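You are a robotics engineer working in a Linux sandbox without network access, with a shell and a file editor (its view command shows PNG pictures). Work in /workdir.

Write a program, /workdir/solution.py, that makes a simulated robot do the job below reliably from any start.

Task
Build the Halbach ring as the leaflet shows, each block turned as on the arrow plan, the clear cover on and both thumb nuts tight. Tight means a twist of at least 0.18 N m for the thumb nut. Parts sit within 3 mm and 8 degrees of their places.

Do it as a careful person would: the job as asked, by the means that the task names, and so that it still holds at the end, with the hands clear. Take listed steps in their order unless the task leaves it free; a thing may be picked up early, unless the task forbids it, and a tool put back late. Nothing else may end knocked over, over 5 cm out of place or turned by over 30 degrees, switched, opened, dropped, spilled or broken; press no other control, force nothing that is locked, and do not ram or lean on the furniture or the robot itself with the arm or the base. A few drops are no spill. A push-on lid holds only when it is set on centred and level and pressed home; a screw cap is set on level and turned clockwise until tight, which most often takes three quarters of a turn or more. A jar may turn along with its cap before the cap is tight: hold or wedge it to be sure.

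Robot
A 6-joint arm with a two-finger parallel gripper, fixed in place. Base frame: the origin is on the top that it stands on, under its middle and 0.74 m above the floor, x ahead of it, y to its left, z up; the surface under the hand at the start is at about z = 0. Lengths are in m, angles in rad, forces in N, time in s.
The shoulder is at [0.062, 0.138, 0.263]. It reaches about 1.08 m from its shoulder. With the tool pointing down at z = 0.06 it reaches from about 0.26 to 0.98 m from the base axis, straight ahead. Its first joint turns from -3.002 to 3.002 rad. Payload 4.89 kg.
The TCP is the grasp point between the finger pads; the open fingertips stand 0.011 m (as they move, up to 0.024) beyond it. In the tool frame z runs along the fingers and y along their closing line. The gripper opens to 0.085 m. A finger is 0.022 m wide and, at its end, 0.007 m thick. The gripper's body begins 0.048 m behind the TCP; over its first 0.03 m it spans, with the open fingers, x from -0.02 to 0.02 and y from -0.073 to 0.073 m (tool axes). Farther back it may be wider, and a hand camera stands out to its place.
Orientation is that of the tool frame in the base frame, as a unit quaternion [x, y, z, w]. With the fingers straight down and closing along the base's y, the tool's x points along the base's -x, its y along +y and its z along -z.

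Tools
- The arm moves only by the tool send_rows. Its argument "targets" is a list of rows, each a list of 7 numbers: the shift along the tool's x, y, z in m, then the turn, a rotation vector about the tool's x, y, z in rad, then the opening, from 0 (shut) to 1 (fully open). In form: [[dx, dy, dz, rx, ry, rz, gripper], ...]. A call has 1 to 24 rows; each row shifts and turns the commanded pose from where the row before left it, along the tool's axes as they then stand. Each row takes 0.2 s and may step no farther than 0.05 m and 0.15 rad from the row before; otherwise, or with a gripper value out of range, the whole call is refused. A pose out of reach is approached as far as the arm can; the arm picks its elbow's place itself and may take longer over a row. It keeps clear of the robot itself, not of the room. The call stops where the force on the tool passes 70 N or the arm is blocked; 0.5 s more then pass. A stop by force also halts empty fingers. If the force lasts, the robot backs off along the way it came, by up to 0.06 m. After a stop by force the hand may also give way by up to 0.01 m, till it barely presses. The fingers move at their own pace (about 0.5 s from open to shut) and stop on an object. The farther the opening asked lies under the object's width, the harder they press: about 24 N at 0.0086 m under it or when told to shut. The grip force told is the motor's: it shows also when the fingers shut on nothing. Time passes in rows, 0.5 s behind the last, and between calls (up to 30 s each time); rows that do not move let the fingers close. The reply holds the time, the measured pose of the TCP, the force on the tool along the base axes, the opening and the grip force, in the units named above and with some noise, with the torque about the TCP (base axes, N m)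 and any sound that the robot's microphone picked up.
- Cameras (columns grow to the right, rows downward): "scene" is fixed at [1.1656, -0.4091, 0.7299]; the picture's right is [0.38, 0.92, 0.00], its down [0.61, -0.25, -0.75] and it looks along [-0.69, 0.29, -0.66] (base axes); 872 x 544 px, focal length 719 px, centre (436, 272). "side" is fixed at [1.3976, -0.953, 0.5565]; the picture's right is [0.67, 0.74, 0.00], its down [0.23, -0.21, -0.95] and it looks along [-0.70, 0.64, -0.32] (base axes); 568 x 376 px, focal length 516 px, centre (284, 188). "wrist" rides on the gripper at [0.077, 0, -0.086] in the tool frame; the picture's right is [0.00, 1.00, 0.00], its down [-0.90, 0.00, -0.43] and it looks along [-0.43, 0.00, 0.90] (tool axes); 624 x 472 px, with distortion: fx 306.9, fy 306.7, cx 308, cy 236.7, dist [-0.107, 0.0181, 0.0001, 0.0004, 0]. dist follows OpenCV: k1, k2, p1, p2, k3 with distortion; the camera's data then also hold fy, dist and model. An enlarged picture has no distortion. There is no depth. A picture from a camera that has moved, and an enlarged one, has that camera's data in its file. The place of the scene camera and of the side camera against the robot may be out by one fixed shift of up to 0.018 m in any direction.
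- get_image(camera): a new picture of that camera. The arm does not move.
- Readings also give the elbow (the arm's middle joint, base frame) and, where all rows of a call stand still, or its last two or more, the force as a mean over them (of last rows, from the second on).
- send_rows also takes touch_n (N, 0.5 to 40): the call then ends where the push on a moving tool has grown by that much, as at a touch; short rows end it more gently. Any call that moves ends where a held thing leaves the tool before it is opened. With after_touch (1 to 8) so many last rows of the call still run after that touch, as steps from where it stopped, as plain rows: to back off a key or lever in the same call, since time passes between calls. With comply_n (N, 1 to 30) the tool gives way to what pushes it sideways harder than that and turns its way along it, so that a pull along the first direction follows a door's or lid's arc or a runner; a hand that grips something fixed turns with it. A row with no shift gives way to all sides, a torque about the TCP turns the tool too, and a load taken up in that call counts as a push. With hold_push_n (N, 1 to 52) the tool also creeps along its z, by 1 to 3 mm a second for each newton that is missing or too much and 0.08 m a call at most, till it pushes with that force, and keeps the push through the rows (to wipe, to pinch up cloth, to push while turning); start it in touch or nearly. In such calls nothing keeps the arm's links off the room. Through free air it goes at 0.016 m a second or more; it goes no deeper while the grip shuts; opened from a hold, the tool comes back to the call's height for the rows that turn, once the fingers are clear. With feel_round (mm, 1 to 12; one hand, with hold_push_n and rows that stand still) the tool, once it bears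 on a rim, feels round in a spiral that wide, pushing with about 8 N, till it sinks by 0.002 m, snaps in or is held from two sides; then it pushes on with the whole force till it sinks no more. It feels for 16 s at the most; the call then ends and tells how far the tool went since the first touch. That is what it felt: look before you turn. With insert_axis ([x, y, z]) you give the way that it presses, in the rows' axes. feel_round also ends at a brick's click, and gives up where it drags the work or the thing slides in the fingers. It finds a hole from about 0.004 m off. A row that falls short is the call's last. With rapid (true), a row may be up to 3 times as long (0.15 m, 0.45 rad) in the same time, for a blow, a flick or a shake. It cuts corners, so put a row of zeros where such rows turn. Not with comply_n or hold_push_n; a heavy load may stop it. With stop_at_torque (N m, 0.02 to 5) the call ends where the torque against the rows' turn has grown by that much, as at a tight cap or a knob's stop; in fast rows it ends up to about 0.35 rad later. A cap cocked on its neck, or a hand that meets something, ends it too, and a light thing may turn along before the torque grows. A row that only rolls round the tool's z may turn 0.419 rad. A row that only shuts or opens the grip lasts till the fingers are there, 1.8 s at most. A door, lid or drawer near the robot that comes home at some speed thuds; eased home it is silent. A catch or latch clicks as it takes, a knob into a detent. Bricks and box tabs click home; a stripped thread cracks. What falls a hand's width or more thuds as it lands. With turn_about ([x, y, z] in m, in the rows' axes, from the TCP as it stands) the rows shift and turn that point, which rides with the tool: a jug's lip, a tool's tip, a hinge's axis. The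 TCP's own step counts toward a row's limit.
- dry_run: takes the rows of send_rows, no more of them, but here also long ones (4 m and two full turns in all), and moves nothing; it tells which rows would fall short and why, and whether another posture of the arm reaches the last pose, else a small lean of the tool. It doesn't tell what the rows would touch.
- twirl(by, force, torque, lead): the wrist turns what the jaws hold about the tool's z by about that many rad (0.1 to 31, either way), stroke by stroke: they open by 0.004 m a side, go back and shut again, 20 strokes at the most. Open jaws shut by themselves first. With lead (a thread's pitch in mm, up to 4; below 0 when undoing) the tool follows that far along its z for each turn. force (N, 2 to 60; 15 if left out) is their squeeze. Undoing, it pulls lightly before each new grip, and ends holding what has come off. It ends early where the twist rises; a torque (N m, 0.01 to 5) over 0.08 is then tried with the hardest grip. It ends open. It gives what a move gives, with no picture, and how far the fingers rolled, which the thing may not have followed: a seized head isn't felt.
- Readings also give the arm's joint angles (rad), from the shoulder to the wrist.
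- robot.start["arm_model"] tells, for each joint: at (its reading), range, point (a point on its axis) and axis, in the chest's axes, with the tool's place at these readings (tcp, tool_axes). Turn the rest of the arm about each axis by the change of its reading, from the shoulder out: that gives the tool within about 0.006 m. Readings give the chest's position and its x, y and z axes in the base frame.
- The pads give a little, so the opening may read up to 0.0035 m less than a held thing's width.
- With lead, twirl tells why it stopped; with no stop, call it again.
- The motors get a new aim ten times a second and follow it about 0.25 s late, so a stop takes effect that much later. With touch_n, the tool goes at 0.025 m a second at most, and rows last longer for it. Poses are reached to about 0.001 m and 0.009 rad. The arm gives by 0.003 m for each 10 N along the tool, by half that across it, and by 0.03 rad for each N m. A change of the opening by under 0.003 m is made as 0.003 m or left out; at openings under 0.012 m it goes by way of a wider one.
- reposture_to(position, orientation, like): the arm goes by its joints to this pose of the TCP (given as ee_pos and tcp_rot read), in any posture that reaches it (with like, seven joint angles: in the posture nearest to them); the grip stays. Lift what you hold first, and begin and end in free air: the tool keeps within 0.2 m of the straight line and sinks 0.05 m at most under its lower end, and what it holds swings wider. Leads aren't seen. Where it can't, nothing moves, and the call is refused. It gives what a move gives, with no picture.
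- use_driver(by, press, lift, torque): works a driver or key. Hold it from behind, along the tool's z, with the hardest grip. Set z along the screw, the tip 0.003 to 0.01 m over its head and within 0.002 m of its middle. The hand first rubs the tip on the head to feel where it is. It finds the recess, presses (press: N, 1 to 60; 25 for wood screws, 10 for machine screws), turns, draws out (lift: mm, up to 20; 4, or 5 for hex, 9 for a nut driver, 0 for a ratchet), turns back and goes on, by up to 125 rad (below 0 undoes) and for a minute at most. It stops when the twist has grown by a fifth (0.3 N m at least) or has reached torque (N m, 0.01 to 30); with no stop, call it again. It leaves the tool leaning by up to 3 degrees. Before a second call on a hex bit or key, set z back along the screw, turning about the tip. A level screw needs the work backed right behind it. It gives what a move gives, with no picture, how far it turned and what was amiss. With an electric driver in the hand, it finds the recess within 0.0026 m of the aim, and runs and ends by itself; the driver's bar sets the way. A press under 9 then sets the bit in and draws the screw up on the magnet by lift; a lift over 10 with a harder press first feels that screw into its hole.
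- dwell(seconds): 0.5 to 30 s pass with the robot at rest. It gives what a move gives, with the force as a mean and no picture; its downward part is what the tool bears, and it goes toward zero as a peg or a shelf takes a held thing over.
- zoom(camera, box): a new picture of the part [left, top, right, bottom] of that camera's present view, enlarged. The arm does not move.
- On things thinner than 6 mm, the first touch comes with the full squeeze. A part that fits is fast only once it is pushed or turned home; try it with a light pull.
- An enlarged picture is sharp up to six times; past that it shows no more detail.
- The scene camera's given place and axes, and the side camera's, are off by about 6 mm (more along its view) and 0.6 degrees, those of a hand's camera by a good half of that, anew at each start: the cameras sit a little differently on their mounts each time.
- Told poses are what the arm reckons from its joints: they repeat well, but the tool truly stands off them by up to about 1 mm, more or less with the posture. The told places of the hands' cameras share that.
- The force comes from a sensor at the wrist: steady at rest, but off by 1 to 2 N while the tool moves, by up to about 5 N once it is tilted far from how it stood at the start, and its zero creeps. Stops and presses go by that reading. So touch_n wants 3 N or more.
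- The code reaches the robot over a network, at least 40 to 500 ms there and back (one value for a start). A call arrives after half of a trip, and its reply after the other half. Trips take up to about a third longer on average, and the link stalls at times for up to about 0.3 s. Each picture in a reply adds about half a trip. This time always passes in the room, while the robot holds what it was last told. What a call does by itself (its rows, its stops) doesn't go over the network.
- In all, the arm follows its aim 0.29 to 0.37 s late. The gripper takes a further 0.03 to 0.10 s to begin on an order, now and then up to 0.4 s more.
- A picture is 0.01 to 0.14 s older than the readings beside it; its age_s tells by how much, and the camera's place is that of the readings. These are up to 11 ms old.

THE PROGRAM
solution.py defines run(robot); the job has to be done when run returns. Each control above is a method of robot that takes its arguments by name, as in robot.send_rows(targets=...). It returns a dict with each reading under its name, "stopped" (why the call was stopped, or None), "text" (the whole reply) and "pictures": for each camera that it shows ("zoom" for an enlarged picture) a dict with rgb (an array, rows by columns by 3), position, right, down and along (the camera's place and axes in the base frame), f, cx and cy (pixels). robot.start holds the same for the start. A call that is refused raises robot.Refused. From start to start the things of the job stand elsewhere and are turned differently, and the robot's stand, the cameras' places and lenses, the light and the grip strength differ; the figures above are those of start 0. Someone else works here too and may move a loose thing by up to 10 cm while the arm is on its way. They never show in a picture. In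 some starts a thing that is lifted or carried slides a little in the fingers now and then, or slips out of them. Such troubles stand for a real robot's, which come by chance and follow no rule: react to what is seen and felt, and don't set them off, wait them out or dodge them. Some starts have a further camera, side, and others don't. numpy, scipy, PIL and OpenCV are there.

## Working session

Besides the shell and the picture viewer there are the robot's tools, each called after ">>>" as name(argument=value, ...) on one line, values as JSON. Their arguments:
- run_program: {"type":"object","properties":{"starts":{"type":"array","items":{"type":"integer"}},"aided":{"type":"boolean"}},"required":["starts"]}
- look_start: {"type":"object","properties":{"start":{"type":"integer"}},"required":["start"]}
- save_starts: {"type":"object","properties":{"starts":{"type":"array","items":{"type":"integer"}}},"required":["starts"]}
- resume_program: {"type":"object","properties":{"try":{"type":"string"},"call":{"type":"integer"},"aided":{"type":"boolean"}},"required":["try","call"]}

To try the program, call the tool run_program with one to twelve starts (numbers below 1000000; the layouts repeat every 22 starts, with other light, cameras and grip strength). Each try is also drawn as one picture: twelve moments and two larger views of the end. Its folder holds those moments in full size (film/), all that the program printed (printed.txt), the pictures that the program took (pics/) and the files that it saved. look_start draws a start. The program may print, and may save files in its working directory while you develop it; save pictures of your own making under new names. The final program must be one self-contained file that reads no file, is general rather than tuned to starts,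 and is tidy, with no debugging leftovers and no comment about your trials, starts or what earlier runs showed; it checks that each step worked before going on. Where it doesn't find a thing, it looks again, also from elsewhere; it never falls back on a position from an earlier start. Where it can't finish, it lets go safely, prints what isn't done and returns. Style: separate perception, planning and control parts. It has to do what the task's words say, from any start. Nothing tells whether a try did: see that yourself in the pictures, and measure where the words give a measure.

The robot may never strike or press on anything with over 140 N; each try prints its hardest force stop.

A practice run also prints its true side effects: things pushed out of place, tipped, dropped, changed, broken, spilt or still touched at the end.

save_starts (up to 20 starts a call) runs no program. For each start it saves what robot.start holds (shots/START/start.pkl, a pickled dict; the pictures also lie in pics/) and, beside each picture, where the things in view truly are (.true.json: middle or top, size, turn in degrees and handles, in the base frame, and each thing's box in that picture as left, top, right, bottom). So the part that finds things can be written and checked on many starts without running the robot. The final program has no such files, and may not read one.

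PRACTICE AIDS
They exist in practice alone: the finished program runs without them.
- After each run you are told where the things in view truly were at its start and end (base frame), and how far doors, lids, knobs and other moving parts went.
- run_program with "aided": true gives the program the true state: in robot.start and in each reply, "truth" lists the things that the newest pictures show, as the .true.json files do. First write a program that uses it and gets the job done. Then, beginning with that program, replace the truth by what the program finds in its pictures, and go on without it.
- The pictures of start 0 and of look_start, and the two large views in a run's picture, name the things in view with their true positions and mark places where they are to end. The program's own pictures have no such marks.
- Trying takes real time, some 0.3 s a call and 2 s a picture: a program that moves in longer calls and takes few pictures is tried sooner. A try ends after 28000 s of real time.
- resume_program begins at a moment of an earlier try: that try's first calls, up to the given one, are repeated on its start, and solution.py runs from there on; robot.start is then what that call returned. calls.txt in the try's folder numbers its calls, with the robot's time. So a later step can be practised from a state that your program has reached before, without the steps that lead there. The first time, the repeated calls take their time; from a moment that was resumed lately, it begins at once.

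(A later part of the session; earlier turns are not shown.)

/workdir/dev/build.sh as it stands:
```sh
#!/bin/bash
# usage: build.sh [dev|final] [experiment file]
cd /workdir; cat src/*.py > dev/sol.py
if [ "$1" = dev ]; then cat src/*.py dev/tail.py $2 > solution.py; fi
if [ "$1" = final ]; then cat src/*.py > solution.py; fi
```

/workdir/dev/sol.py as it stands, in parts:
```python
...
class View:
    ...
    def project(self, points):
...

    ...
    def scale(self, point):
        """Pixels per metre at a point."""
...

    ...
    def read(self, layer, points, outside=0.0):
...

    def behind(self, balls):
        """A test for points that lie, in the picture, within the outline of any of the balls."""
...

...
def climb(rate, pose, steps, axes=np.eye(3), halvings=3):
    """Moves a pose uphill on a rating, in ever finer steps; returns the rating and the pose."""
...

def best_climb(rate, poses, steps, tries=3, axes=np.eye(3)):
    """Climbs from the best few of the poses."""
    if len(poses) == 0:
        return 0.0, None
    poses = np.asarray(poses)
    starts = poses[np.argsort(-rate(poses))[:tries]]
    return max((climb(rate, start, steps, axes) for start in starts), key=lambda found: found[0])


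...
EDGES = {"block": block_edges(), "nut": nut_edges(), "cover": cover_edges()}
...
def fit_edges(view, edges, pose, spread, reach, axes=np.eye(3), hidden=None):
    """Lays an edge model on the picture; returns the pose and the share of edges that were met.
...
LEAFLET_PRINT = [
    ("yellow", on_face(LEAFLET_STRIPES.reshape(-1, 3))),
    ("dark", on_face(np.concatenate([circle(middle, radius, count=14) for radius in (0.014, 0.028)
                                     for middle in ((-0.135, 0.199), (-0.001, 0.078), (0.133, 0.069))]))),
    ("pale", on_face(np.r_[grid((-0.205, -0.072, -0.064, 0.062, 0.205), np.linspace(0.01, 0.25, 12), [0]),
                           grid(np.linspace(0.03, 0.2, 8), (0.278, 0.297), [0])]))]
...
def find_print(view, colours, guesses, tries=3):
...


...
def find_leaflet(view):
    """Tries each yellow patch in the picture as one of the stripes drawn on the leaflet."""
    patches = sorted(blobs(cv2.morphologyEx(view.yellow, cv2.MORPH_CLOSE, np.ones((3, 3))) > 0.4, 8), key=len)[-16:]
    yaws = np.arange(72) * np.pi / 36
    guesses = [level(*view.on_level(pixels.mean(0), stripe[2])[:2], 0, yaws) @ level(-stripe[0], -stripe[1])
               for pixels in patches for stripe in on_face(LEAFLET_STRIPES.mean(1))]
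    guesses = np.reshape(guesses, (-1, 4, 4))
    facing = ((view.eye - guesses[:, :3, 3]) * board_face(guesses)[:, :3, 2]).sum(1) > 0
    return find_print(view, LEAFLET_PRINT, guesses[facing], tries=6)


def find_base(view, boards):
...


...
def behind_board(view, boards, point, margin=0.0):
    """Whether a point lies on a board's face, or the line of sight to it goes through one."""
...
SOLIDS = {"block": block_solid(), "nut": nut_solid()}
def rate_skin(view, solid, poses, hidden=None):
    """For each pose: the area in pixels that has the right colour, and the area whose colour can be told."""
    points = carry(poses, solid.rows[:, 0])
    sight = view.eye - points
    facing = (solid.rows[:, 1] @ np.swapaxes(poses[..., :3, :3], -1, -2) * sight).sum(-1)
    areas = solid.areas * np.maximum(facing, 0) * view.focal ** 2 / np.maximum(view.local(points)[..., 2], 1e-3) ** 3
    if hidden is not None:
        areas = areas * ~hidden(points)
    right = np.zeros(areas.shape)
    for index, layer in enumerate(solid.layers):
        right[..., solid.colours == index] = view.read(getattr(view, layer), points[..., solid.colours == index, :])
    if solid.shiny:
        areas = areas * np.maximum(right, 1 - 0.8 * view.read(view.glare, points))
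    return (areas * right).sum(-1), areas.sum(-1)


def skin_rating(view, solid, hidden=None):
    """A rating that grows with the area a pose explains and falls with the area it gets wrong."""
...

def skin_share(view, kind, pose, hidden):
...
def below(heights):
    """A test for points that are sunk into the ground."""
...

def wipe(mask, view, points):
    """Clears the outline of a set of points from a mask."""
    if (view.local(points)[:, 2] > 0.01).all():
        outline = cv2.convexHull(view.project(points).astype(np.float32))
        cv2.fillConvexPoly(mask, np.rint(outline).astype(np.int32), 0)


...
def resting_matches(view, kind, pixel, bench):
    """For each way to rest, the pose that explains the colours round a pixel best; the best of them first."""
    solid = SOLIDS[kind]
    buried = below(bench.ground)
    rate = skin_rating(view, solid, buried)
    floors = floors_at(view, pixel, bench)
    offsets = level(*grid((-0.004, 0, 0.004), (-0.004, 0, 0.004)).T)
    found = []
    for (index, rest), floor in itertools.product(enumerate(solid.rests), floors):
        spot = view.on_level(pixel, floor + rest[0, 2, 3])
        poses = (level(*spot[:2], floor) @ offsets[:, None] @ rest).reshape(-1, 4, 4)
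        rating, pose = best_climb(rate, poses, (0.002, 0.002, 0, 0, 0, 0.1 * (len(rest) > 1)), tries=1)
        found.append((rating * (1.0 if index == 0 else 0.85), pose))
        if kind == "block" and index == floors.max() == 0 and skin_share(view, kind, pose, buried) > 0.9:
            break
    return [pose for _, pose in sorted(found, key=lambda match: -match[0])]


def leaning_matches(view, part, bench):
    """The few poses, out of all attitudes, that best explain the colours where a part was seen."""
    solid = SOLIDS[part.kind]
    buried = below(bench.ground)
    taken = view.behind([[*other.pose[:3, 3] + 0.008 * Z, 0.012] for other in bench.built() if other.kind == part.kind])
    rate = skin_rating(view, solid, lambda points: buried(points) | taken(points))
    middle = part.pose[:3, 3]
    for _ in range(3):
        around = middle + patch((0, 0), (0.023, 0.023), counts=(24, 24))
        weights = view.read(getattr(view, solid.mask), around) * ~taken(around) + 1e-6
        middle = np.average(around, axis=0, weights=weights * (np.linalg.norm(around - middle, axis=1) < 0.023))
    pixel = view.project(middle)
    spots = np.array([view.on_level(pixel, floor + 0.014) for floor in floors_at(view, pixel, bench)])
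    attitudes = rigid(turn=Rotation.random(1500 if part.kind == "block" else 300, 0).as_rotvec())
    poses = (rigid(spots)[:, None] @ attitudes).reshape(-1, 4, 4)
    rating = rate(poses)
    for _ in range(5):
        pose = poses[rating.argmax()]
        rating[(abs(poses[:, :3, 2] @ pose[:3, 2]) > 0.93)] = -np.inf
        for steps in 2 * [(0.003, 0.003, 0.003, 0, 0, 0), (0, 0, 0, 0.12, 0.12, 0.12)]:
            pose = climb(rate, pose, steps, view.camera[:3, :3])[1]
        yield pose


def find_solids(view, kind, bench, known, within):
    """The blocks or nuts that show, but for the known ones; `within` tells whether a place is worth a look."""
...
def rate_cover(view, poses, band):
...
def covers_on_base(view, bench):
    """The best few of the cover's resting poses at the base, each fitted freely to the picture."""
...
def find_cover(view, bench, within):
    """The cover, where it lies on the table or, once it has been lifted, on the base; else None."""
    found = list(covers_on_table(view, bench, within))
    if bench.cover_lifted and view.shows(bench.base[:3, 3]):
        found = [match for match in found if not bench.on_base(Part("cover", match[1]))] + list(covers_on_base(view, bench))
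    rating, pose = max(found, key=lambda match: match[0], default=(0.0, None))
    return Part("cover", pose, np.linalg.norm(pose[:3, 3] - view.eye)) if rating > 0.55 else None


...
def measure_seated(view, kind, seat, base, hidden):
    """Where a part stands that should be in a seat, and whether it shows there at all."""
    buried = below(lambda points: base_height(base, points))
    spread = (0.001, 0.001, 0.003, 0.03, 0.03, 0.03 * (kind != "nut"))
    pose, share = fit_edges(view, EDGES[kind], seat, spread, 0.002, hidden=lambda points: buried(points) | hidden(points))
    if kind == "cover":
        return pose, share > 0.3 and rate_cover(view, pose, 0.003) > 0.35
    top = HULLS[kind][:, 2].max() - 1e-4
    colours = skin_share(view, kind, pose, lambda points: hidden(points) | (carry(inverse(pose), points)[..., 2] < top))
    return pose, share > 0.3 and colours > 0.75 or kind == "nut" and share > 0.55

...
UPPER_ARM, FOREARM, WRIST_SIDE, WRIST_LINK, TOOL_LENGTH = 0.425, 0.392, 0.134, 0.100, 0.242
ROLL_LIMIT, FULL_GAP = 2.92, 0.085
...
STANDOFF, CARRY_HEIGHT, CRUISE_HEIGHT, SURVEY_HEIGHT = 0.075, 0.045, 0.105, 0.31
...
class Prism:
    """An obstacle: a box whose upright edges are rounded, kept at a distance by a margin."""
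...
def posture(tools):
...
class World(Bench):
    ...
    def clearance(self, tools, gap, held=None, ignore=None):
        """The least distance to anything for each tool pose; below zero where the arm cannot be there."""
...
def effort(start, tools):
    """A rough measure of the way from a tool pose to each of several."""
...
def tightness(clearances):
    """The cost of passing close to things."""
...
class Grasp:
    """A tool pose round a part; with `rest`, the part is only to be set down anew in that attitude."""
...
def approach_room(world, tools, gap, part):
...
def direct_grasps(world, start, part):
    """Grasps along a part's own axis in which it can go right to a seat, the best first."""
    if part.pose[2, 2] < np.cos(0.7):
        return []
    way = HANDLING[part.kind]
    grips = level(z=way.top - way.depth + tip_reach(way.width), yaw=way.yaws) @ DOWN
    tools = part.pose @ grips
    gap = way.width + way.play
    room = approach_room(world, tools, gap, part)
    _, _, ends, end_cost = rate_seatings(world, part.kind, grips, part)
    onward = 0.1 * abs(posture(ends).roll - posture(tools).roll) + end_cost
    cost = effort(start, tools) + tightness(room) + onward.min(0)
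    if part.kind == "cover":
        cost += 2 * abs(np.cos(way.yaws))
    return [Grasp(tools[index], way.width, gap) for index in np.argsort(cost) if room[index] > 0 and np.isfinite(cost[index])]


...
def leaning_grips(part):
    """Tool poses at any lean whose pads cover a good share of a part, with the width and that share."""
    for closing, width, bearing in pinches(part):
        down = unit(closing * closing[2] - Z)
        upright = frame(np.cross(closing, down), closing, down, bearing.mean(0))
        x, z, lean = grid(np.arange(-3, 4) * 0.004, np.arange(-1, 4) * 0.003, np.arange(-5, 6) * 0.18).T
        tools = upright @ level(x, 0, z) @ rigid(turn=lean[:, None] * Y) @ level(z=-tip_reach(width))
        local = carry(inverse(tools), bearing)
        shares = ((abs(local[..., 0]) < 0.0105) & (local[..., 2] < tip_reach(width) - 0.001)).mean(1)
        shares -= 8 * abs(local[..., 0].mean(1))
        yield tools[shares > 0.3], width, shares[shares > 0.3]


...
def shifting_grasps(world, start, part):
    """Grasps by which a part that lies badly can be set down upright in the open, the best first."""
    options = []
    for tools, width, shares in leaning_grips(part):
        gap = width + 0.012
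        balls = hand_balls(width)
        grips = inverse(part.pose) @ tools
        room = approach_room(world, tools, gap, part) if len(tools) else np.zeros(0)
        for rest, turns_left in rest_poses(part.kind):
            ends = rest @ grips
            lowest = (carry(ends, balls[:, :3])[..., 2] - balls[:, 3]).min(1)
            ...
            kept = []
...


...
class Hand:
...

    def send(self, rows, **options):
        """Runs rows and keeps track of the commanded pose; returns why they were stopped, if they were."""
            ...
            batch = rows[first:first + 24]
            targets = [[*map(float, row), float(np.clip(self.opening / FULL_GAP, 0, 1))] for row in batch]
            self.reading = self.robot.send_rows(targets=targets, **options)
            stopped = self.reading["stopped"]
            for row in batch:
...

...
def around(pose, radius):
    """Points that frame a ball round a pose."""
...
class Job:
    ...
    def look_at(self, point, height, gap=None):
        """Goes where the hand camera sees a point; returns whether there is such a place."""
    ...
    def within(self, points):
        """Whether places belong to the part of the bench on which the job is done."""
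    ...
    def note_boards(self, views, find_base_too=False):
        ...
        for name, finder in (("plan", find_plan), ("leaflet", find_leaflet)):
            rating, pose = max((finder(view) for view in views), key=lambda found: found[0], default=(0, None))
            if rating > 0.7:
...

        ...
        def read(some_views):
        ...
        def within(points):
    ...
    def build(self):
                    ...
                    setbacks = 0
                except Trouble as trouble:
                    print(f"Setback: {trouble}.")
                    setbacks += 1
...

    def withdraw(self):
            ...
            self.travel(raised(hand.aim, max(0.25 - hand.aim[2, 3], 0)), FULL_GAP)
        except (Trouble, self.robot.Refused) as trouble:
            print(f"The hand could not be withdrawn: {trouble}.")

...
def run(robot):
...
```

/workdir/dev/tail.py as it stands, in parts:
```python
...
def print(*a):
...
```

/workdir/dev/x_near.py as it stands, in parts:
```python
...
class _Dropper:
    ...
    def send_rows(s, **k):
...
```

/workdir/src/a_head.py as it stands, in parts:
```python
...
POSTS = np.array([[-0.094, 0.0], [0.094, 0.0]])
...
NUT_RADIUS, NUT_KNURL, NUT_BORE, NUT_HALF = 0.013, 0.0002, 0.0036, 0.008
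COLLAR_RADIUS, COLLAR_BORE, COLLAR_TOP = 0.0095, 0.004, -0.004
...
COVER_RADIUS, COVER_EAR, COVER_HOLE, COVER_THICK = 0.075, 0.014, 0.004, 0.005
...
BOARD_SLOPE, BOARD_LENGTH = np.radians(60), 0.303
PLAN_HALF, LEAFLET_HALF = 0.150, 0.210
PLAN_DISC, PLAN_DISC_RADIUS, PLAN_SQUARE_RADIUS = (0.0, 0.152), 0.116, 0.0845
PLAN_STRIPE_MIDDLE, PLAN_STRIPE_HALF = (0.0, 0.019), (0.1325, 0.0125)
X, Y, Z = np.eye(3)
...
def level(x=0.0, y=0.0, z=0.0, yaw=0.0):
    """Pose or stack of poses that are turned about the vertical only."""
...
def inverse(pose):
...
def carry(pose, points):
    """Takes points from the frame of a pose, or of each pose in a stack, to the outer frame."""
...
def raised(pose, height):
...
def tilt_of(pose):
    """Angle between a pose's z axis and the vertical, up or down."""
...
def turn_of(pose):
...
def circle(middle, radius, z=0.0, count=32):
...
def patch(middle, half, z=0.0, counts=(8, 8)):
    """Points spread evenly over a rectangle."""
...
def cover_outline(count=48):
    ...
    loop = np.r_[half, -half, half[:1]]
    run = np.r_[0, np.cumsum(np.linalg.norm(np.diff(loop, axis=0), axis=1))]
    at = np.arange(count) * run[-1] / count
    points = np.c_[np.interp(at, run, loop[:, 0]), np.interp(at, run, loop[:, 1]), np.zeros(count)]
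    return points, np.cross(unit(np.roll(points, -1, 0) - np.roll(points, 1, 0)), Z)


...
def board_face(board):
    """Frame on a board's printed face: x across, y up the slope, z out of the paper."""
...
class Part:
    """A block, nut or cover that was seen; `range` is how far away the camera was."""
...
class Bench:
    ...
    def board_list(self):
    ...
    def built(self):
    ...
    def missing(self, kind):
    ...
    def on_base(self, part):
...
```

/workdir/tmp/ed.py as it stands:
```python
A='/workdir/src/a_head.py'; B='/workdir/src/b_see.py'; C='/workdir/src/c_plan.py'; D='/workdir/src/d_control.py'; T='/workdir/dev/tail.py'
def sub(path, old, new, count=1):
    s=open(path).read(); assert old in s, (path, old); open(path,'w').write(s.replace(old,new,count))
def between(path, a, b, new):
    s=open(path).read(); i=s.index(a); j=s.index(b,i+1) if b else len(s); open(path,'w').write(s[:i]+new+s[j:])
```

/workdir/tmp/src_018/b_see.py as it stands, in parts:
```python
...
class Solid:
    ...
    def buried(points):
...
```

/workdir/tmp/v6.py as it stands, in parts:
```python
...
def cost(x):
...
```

```bash
cd /workdir; python - <<'E'
import glob,re,numpy as np
tot=0
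for f in sorted(glob.glob('runs/*/log.txt')):
    L=open(f).read().split('\n')
    if any('INDUCED' in l for l in L): harness=True
    else: harness=False
    if sum('> fit' in l for l in L)>=8: tot+=1
    for i,l in enumerate(L):
        if 'slipped out' in l and not any('INDUCED' in x for x in L[max(0,i-9):i]):
            rows=[x for x in L[max(0,i-25):i] if 'send_rows' in x]
            def pos(x): return np.array(re.search(r'\[\s*(-?[\d.]+)\s+(-?[\d.]+)\s+(-?[\d.]+)\s*\]',x).groups(),float)
            a,b=rows[-2:]
            print(f[5:-8],l.split('the ')[1][:5],pos(a),pos(b),'%.0f'%np.linalg.norm(pos(a)-pos(b)),re.search(r'send_rows (\d+)',b).group(1),re.findall(r'in row \d+',b),'gap',re.search(r'gap (\S+)',a).group(1))
print(tot)
E
```

```text
018_start2 block [ 346.4 -311.3   43.4] [ 339.7 -346.6  107. ] 73 7 ['in row 5'] gap 0.02
018_start2 block [ 281.8 -265.1   42.9] [ 280.3 -411.7  129.7] 170 17 ['in row 10'] gap 0.02
018_start3 block [789.7 421.7  43.3] [575.3 273.3 109.9] 269 24 ['in row 22'] gap 0.0199
019_start10 block [485.1 -29.4  42.6] [482.5 -91.7 106.5] 89 10 ['in row 6'] gap 0.02
019_start11 block [585.8 370.9  43.7] [578.9 333.8 106.4] 73 17 ['in row 6'] gap 0.02
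019_start11 block [469.1 330.5  43.4] [470.2 324.1 105.6] 63 18 ['in row 4'] gap 0.02
019_start16 block [377.6 313.4  43.5] [430.7 197.1 108.8] 144 10 ['in row 7'] gap 0.02
019_start16 cover [335.2 -54.7  29.2] [364.9 -86.1 104.4] 87 7 ['in row 5'] gap 0.0448
019_start2 nut s [ 113.9 -658.4   28.5] [ 135.7 -624.6  105.7] 87 10 ['in row 5'] gap 0.0256
019_start2 nut s [ 280.5 -310.9   91.9] [ 280.7 -311.3   43.4] 49 2 ['in row 2'] gap 0.0256
019_start5 block [ 670.7 -292.8   42.3] [ 635.7 -262.7  106.4] 79 13 ['in row 6'] gap 0.02
020_start2 block [ 231.8 -262.6   44.2] [ 235.8 -410.7  108.6] 162 20 ['in row 13'] gap 0.02
020_start2 block [ 209.3 -314.4   42.9] [ 213.7 -322.5  129.7] 87 15 ['in row 4'] gap 0.02
020_start2 block [ 327.6 -268.6   25.4] [ 325.2 -250.5  104.8] 81 17 ['in row 11'] gap 0.02
021_start5 block [ 785.1 -333.5   29.4] [ 785.2 -334.   104.6] 75 9 ['in row 5'] gap 0.0316
022_start11 block [671.  238.   42.9] [617.  173.7 108.2] 106 8 ['in row 6'] gap 0.02
022_start11 nut s [435.7 314.4  27.7] [440.5 276.9 105.2] 86 24 ['in row 7'] gap 0.0255
022_start3 block [581.7 319.2  43. ] [544.2 277.7 107.6] 85 8 ['in row 5'] gap 0.0199
022_start3 block [788.7 421.3  42.5] [753.5 397.4 105.3] 76 24 ['in row 7'] gap 0.0199
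023_start10 block [ 641.  -301.2   43.3] [ 623.  -290.8  105.1] 65 8 ['in row 5'] gap 0.02
023_start10 block [485.2 -29.8  42.6] [ 482.  -114.4   95.7] 100 10 ['in row 6'] gap 0.02
023_start13 block [ 385.8 -188.9  106.5] [ 385.7 -188.9  106.2] 0 1 [] gap 0.026
023_start13 block [ 378.6 -270.3  114.1] [ 378.5 -271.   113.6] 1 1 [] gap 0.026
023_start16 block [401.6 271.7  43.3] [447.1 232.9  94.2] 79 9 ['in row 5'] gap 0.02
023_start16 block [797.7 419.2  43. ] [770.7 390.3  90.5] 62 13 ['in row 5'] gap 0.02
023_start16 block [426.9 320.6  43.8] [437.4 302.3  90.1] 51 11 ['in row 5'] gap 0.02
023_start2 block [ 316.4 -271.4   25.4] [ 312.  -265.3   72.5] 48 22 ['in row 22'] gap 0.02
025_start7 block [ 543.5 -207.5  130.3] [ 544.  -207.6  130.5] 1 1 [] gap 0.026
026_start0 block [564.7 -60.2 112.4] [564.7 -60.2 112.4] 0 1 [] gap 0.026
026_start2 block [ 205.  -315.5   43.7] [ 225.6 -353.3  130.6] 97 9 ['in row 5'] gap 0.02
026_start2 nut s [ 225.2 -608.1   56.6] [ 229.  -699.8   69.7] 93 24 ['in row 24'] gap 0.0259
026_start3 block [529.5 175.5  75.4] [477.  250.7 113.3] 99 5 ['in row 5'] gap 0.0199
026_start3 block [789.1 422.   43.7] [673.2 346.3  95.9] 148 14 ['in row 7'] gap 0.0199
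026_start3 block [795.  455.5  29.4] [775.5 452.8  73.9] 49 14 ['in row 5'] gap 0.0315
026_start3 block [774.5 411.1  42.8] [728.5 382.1  92.1] 73 15 ['in row 6'] gap 0.0199
026_start3 block [509.8  49.5  43.8] [505.   66.  130.5] 88 14 ['in row 4'] gap 0.0199
026_start3 block [487.4 -43.9  43.1] [480.7   7.9 130.1] 101 24 ['in row 9'] gap 0.0199
60
```

```bash
cd /workdir; dev/build.sh; awk 'length>120{print FILENAME":"FNR": "$0}' src/*.py | sed 's#src/##'; python - <<'E'
import ast,re,collections
s=open('dev/sol.py').read(); t=ast.parse(s)
names=collections.Counter(re.findall(r'[A-Za-z_]\w*',s))
for n in ast.walk(t):
    if isinstance(n,(ast.FunctionDef,ast.ClassDef)) and names[n.name]<2: print('unused',n.name)
    if isinstance(n,ast.Name) and isinstance(n.ctx,ast.Store) and names[n.id]<2: print('unused var',n.id)
for f in ast.walk(t):
    if isinstance(f,ast.FunctionDef):
        st={n.id for n in ast.walk(f) if isinstance(n,ast.Name) and isinstance(n.ctx,ast.Store)}|{a.arg for a in f.args.args}
        ld={n.id for n in ast.walk(f) if isinstance(n,ast.Name) and isinstance(n.ctx,ast.Load)}
        if st-ld-{'_','self'}: print(f.name,'unused local',st-ld-{'_','self'})
        top={n.name for n in t.body if isinstance(n,(ast.FunctionDef,ast.ClassDef))}
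        if st&top: print(f.name,'shadows',st&top)
E
```

```text
a_head.py:154:     half = np.r_[POSTS[1] + COVER_EAR * np.c_[np.cos(ear), np.sin(ear)], COVER_RADIUS * np.c_[np.cos(belly), np.sin(belly)]]
b_see.py:57:                 cv2.circle(mask, np.rint(self.project(ball[:3])).astype(int).tolist(), int(ball[3] * self.scale(ball[:3])) + 1, 1, -1)
b_see.py:442:     profile = np.array([(NUT_BORE, NUT_HALF), (NUT_RADIUS, NUT_HALF), (NUT_RADIUS, COLLAR_TOP), (COLLAR_RADIUS, COLLAR_TOP),
b_see.py:641:             pose = climb(lambda poses: rate_cover(view, poses, band), pose, step * np.array([1, 1, 1, 10, 10, 10]), halvings=2)[1]
b_see.py:651:         found = [match for match in found if not bench.on_base(Part("cover", match[1]))] + list(covers_on_base(view, bench))
b_see.py:738:     pose, share = fit_edges(view, EDGES[kind], seat, spread, 0.002, hidden=lambda points: buried(points) | hidden(points))
c_plan.py:92:     swing = np.arctan2(flat[..., 1], flat[..., 0]) - np.arcsin(np.minimum(WRIST_SIDE / np.linalg.norm(flat, axis=-1), 1))
c_plan.py:153:             prisms += [Prism(board_face(board) @ level(0, BOARD_LENGTH / 2, -0.07), (half, BOARD_LENGTH / 2, 0.07), margin=0.007),
c_plan.py:334:     return [Grasp(tools[index], way.width, gap) for index in np.argsort(cost) if room[index] > 0 and np.isfinite(cost[index])]
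c_plan.py:398:             cost = 5 * turns_left + tightness(room) + 0.3 * effort(start, tools) - 2 * shares + 100 * np.maximum(0.004 - lowest, 0)
c_plan.py:435:     """The clear range of the wrist's roll over a nut, nearest to a roll: the tool's pose at its start, and its width."""
d_control.py:57:             if not stopped and ("out of reach" in self.reading["text"] or not pushing and (distance > 0.012 or angle > 0.07)):
d_control.py:107:         rows = [[*map(float, step[:3, 3]), *map(float, turn_of(step)), min(self.opening / FULL_GAP, 1.0)] for step in steps]
d_control.py:244:             rating, pose = max((find_base(view, world.board_list()) for view in views), key=lambda found: found[0], default=(0, None))
d_control.py:274:         stations = [(SURVEY_HEIGHT, roll) for roll in high_rolls] + [(0.15, roll) for roll in high_rolls[-1] * np.array([0.9, 0, -0.9])]
d_control.py:315:             if wanted and name in world.boards and self.look_at(carry(board_face(world.boards[name]), Y[None] * 0.13)[0], SURVEY_HEIGHT):
d_control.py:345:         found = [part for kind in SOLIDS if world.missing(kind) for part in find_solids(view, kind, world, known, within)]
d_control.py:350:             bare = view.read(view.pale, around(part.pose, 0.004)).min() > 0.7 and not behind_board(view, world.board_list(), spot)
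d_control.py:651:         free = (world.clearance(raised(tools, 0.002), hand.held_width) > 0) & (posture(tools).roll > posture(hand.aim).roll)
d_control.py:765:         print(f"Not done: {', '.join(missing)} still to be fitted." if missing else "The ring is built and both nuts are tight.")
unused var PLAN_DISC_RADIUS
cover_outline shadows {'run'}
find_leaflet shadows {'facing'}
rate_skin shadows {'facing'}
leaning_matches shadows {'around'}
```

```bash
cd /workdir/tmp; python -c "
import cv2
for f in ('board30.png','board42.png'): print(cv2.imread(f).shape)"; python mont.py 2 900 o.png board30.png board42.png
```

```text
(640, 640, 3)
(640, 880, 3)
```

View /workdir/tmp/o.png

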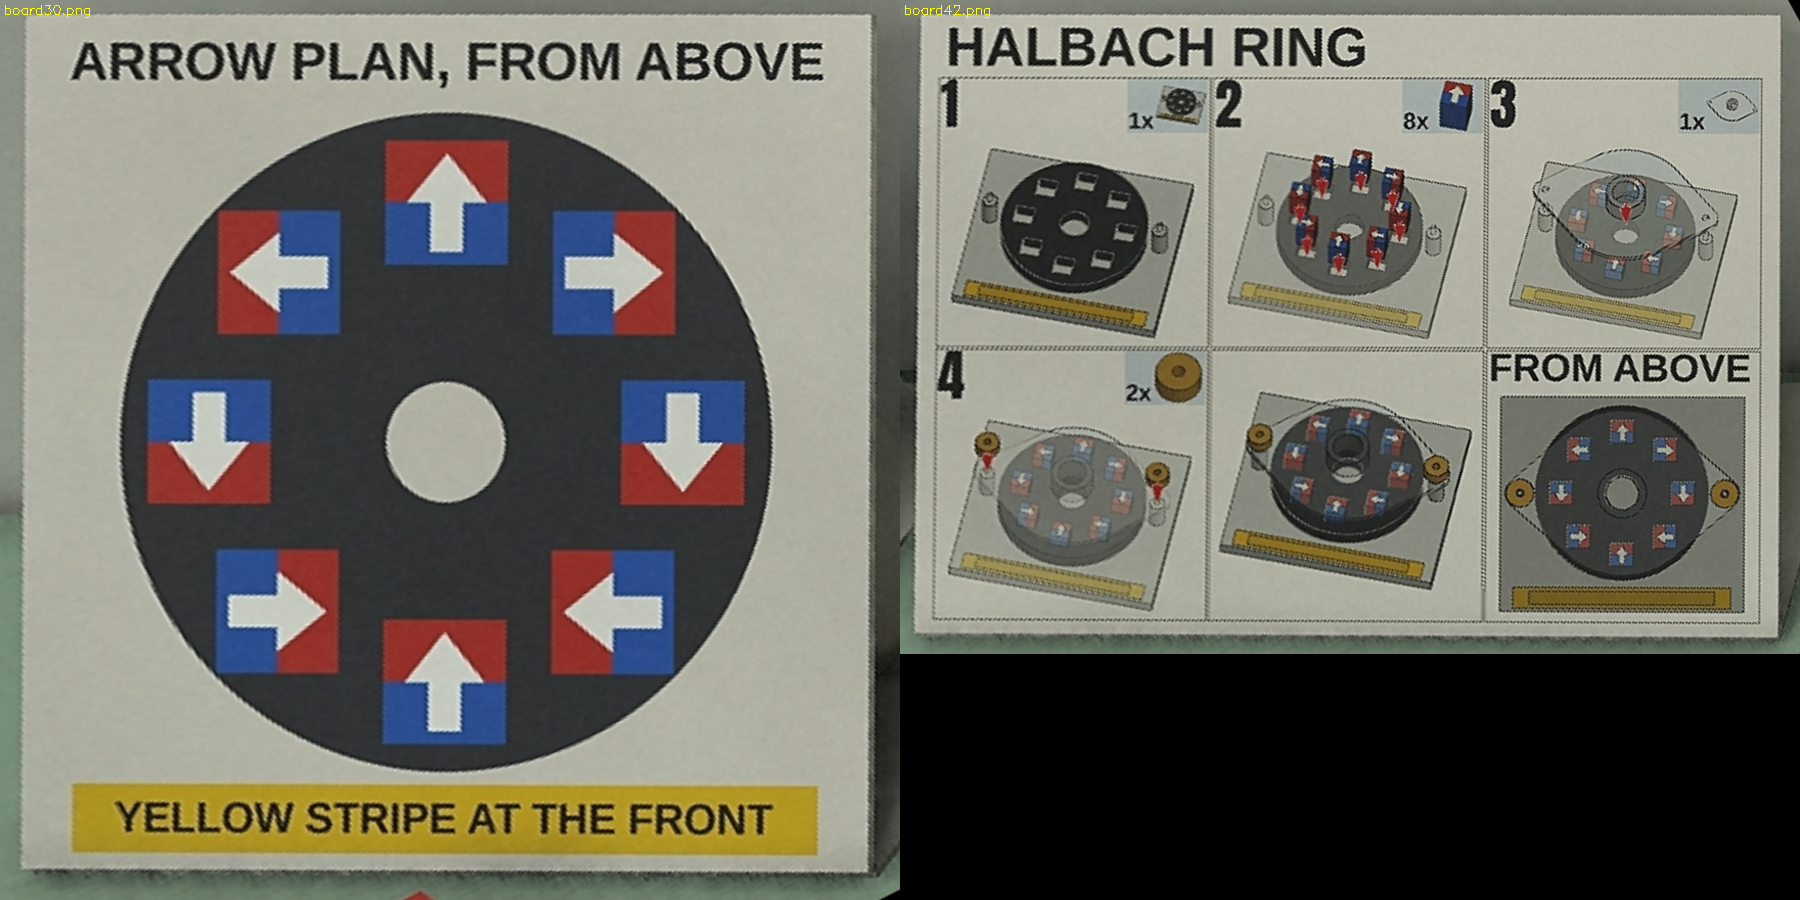

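```bash
cd /workdir/tmp; cat > e14.py <<'E'
from ed import *
sub(A,'PLAN_DISC, PLAN_DISC_RADIUS, PLAN_SQUARE_RADIUS = (0.0, 0.152), 0.116, 0.0845','PLAN_DISC, PLAN_SQUARE_RADIUS = (0.0, 0.152), 0.0845')
sub(A,'''    half = np.r_[POSTS[1] + COVER_EAR * np.c_[np.cos(ear), np.sin(ear)], COVER_RADIUS * np.c_[np.cos(belly), np.sin(belly)]]
''','''    half = np.r_[POSTS[1] + COVER_EAR * np.c_[np.cos(ear), np.sin(ear)],
                 COVER_RADIUS * np.c_[np.cos(belly), np.sin(belly)]]
''')
sub(A,'''    run = np.r_[0, np.cumsum(np.linalg.norm(np.diff(loop, axis=0), axis=1))]
    at = np.arange(count) * run[-1] / count
    points = np.c_[np.interp(at, run, loop[:, 0]), np.interp(at, run, loop[:, 1]), np.zeros(count)]
''','''    lengths = np.r_[0, np.cumsum(np.linalg.norm(np.diff(loop, axis=0), axis=1))]
    at = np.arange(count) * lengths[-1] / count
    points = np.c_[np.interp(at, lengths, loop[:, 0]), np.interp(at, lengths, loop[:, 1]), np.zeros(count)]
''')
sub(B,'''                cv2.circle(mask, np.rint(self.project(ball[:3])).astype(int).tolist(), int(ball[3] * self.scale(ball[:3])) + 1, 1, -1)
''','''                middle = np.rint(self.project(ball[:3])).astype(int).tolist()
                cv2.circle(mask, middle, int(ball[3] * self.scale(ball[:3])) + 1, 1, -1)
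''')
sub(B,'''    profile = np.array([(NUT_BORE, NUT_HALF), (NUT_RADIUS, NUT_HALF), (NUT_RADIUS, COLLAR_TOP), (COLLAR_RADIUS, COLLAR_TOP),
                        (COLLAR_RADIUS, -NUT_HALF), (COLLAR_BORE, -NUT_HALF)])''','''    profile = np.array([(NUT_BORE, NUT_HALF), (NUT_RADIUS, NUT_HALF), (NUT_RADIUS, COLLAR_TOP),
                        (COLLAR_RADIUS, COLLAR_TOP), (COLLAR_RADIUS, -NUT_HALF), (COLLAR_BORE, -NUT_HALF)])''')
sub(B,'''            pose = climb(lambda poses: rate_cover(view, poses, band), pose, step * np.array([1, 1, 1, 10, 10, 10]), halvings=2)[1]
''','''            steps = step * np.array([1, 1, 1, 10, 10, 10])
            pose = climb(lambda poses: rate_cover(view, poses, band), pose, steps, halvings=2)[1]
''')
sub(B,'''        found = [match for match in found if not bench.on_base(Part("cover", match[1]))] + list(covers_on_base(view, bench))
''','''        found = [(rating, pose) for rating, pose in found if not bench.on_base(Part("cover", pose))]
        found += covers_on_base(view, bench)
''')
sub(B,'''    rating, pose = max(found, key=lambda match: match[0], default=(0.0, None))
''','''    rating, pose = best_of(found)
''')
sub(B,'''def best_climb(rate, poses''','''def best_of(matches):
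    """The pair of a rating and a pose that has the highest rating."""
    return max(matches, key=lambda match: match[0], default=(0.0, None))


def best_climb(rate, poses''')
sub(B,'''    return max((climb(rate, start, steps, axes) for start in starts), key=lambda found: found[0])''','''    return best_of(climb(rate, start, steps, axes) for start in starts)''')
sub(B,'''    pose, share = fit_edges(view, EDGES[kind], seat, spread, 0.002, hidden=lambda points: buried(points) | hidden(points))
''','''    pose, share = fit_edges(view, EDGES[kind], seat, spread, 0.002, hidden=either(buried, hidden))
''')
sub(B,'''    colours = skin_share(view, kind, pose, lambda points: hidden(points) | (carry(inverse(pose), points)[..., 2] < top))
''','''    colours = skin_share(view, kind, pose, either(hidden, lambda points: carry(inverse(pose), points)[..., 2] < top))
''')
sub(B,'''def wipe(mask''','''def either(first, second):
    """A test for points that pass one of two tests."""
    return lambda points: first(points) | second(points)


def wipe(mask''')
sub(B,'''    buried = below(bench.ground)
    taken = view.behind([[*other.pose[:3, 3] + 0.008 * Z, 0.012] for other in bench.built() if other.kind == part.kind])
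    rate = skin_rating(view, solid, lambda points: buried(points) | taken(points))
''','''    taken = view.behind([[*other.pose[:3, 3] + 0.008 * Z, 0.012] for other in bench.built() if other.kind == part.kind])
    rate = skin_rating(view, solid, either(below(bench.ground), taken))
''')
sub(B,'''        around = middle + patch((0, 0), (0.023, 0.023), counts=(24, 24))
        weights = view.read(getattr(view, solid.mask), around) * ~taken(around) + 1e-6
        middle = np.average(around, axis=0, weights=weights * (np.linalg.norm(around - middle, axis=1) < 0.023))
''','''        points = middle + patch((0, 0), (0.023, 0.023), counts=(24, 24))
        weights = view.read(getattr(view, solid.mask), points) * ~taken(points) + 1e-6
        middle = np.average(points, axis=0, weights=weights * (np.linalg.norm(points - middle, axis=1) < 0.023))
''')
sub(B,'rating[(abs(poses[:, :3, 2] @ pose[:3, 2]) > 0.93)] = -np.inf','rating[abs(poses[:, :3, 2] @ pose[:3, 2]) > 0.93] = -np.inf')
sub(B,'''    facing = ((view.eye - guesses[:, :3, 3]) * board_face(guesses)[:, :3, 2]).sum(1) > 0
    return find_print(view, LEAFLET_PRINT, guesses[facing], tries=6)''','''    from_front = ((view.eye - guesses[:, :3, 3]) * board_face(guesses)[:, :3, 2]).sum(1) > 0
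    return find_print(view, LEAFLET_PRINT, guesses[from_front], tries=6)''')
sub(B,'''    facing = (solid.rows[:, 1] @ np.swapaxes(poses[..., :3, :3], -1, -2) * sight).sum(-1)
    areas = solid.areas * np.maximum(facing, 0)''','''    slant = (solid.rows[:, 1] @ np.swapaxes(poses[..., :3, :3], -1, -2) * sight).sum(-1)
    areas = solid.areas * np.maximum(slant, 0)''')
sub(C,'''    swing = np.arctan2(flat[..., 1], flat[..., 0]) - np.arcsin(np.minimum(WRIST_SIDE / np.linalg.norm(flat, axis=-1), 1))
''','''    aside = np.arcsin(np.minimum(WRIST_SIDE / np.linalg.norm(flat, axis=-1), 1))
    swing = np.arctan2(flat[..., 1], flat[..., 0]) - aside
''')
sub(C,'''            prisms += [Prism(board_face(board) @ level(0, BOARD_LENGTH / 2, -0.07), (half, BOARD_LENGTH / 2, 0.07), margin=0.007),
''','''            easel = board_face(board) @ level(0, BOARD_LENGTH / 2, -0.07)
            prisms += [Prism(easel, (half, BOARD_LENGTH / 2, 0.07), margin=0.007),
''')
sub(C,'''    return [Grasp(tools[index], way.width, gap) for index in np.argsort(cost) if room[index] > 0 and np.isfinite(cost[index])]
''','''    usable = (room > 0) & np.isfinite(cost)
    return [Grasp(tools[index], way.width, gap) for index in np.argsort(cost) if usable[index]]
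''')
sub(C,'''            cost = 5 * turns_left + tightness(room) + 0.3 * effort(start, tools) - 2 * shares + 100 * np.maximum(0.004 - lowest, 0)
            cost += 0.5 * (tilt_of(tools) ** 2 + tilt_of(ends) ** 2) + 10 * np.maximum(0.04 - posture(tools).ease, 0)
''','''            cost = taking + 5 * turns_left + 0.5 * tilt_of(ends) ** 2 + 100 * np.maximum(0.004 - lowest, 0)
''')
sub(C,'''        room = approach_room(world, tools, gap, part) if len(tools) else np.zeros(0)
''','''        room = approach_room(world, tools, gap, part)
        taking = tightness(room) + 0.3 * effort(start, tools) - 2 * shares + 0.5 * tilt_of(tools) ** 2
        taking += 10 * np.maximum(0.04 - posture(tools).ease, 0)
''')
sub(C,'''        yield tools[shares > 0.3], width, shares[shares > 0.3]
''','''        if shares.max() > 0.3:
            yield tools[shares > 0.3], width, shares[shares > 0.3]
''')
sub(C,'''    """The clear range of the wrist's roll over a nut, nearest to a roll: the tool's pose at its start, and its width."""''',
'''    """The clear range of the wrist's roll over a nut that is nearest to a roll: its first pose and its width."""''')
sub(D,'''            if not stopped and ("out of reach" in self.reading["text"] or not pushing and (distance > 0.012 or angle > 0.07)):
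''','''            astray = not pushing and (distance > 0.012 or angle > 0.07)
            if not stopped and (astray or "out of reach" in self.reading["text"]):
''')
sub(D,'''            targets = [[*map(float, row), float(np.clip(self.opening / FULL_GAP, 0, 1))] for row in batch]
            self.reading = self.robot.send_rows(targets=targets, **options)
''','''            self.reading = self.robot.send_rows(targets=self.targets(batch), **options)
''')
sub(D,'''    def send(self, rows''','''    def targets(self, rows):
        return [[*map(float, row), float(np.clip(self.opening / FULL_GAP, 0, 1))] for row in rows]

    def send(self, rows''')
sub(D,'''        rows = [[*map(float, step[:3, 3]), *map(float, turn_of(step)), min(self.opening / FULL_GAP, 1.0)] for step in steps]
        return "fall short" not in self.robot.dry_run(targets=rows)["text"]
''','''        rows = [np.r_[step[:3, 3], turn_of(step)] for step in steps]
        return "fall short" not in self.robot.dry_run(targets=self.targets(rows))["text"]
''')
sub(D,'''max((finder(view) for view in views), key=lambda found: found[0], default=(0, None))''','''best_of(finder(view) for view in views)''')
sub(D,'''max((find_base(view, world.board_list()) for view in views), key=lambda found: found[0], default=(0, None))''','''best_of(find_base(view, world.board_list()) for view in views)''')
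sub(D,'''        stations = [(SURVEY_HEIGHT, roll) for roll in high_rolls] + [(0.15, roll) for roll in high_rolls[-1] * np.array([0.9, 0, -0.9])]
''','''        low_rolls = high_rolls[-1] * np.array([0.9, 0, -0.9])
        stations = [(SURVEY_HEIGHT, roll) for roll in high_rolls] + [(0.15, roll) for roll in low_rolls]
''')
sub(D,'''            if wanted and name in world.boards and self.look_at(carry(board_face(world.boards[name]), Y[None] * 0.13)[0], SURVEY_HEIGHT):
''','''            if not wanted or name not in world.boards:
                continue
            if self.look_at((board_face(world.boards[name]) @ level(y=0.13))[:3, 3], SURVEY_HEIGHT):
''')
sub(D,'''        found = [part for kind in SOLIDS if world.missing(kind) for part in find_solids(view, kind, world, known, within)]
''','''        found = [part for kind in filter(world.missing, SOLIDS) for part in find_solids(view, kind, world, known, within)]
''')
sub(D,'''        found = [part for kind in filter(world.missing, SOLIDS) for part in find_solids(view, kind, world, known, within)]
''','''        kinds = [kind for kind in SOLIDS if world.missing(kind)]
        found = [part for kind in kinds for part in find_solids(view, kind, world, known, within)]
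''')
sub(D,'''            bare = view.read(view.pale, around(part.pose, 0.004)).min() > 0.7 and not behind_board(view, world.board_list(), spot)
            if part.kind != "cover" and bare and within(spot):
''','''            bare = part.kind != "cover" and view.read(view.pale, around(part.pose, 0.004)).min() > 0.7
            if bare and within(spot) and not behind_board(view, world.board_list(), spot):
''')
sub(D,'''        free = (world.clearance(raised(tools, 0.002), hand.held_width) > 0) & (posture(tools).roll > posture(hand.aim).roll)
''','''        free = world.clearance(raised(tools, 0.002), hand.held_width) > 0
        free &= posture(tools).roll > posture(hand.aim).roll
''')
sub(D,'''        print(f"Not done: {', '.join(missing)} still to be fitted." if missing else "The ring is built and both nuts are tight.")
''','''        if missing:
            print(f"Not done: {', '.join(missing)} still to be fitted.")
        else:
            print("The ring is built and both nuts are tight.")
''')
sub(D,'''                except Trouble as trouble:
                    print(f"Setback''','''                except (Trouble, self.robot.Refused) as trouble:
                    print(f"Setback''')
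E
python e14.py; cd ..; dev/build.sh dev; awk 'length>120{print FILENAME":"FNR": "$0}' src/*.py; python -c "
import sys; sys.path.insert(0,'dev'); import sol"
```

```text
(no output)
```

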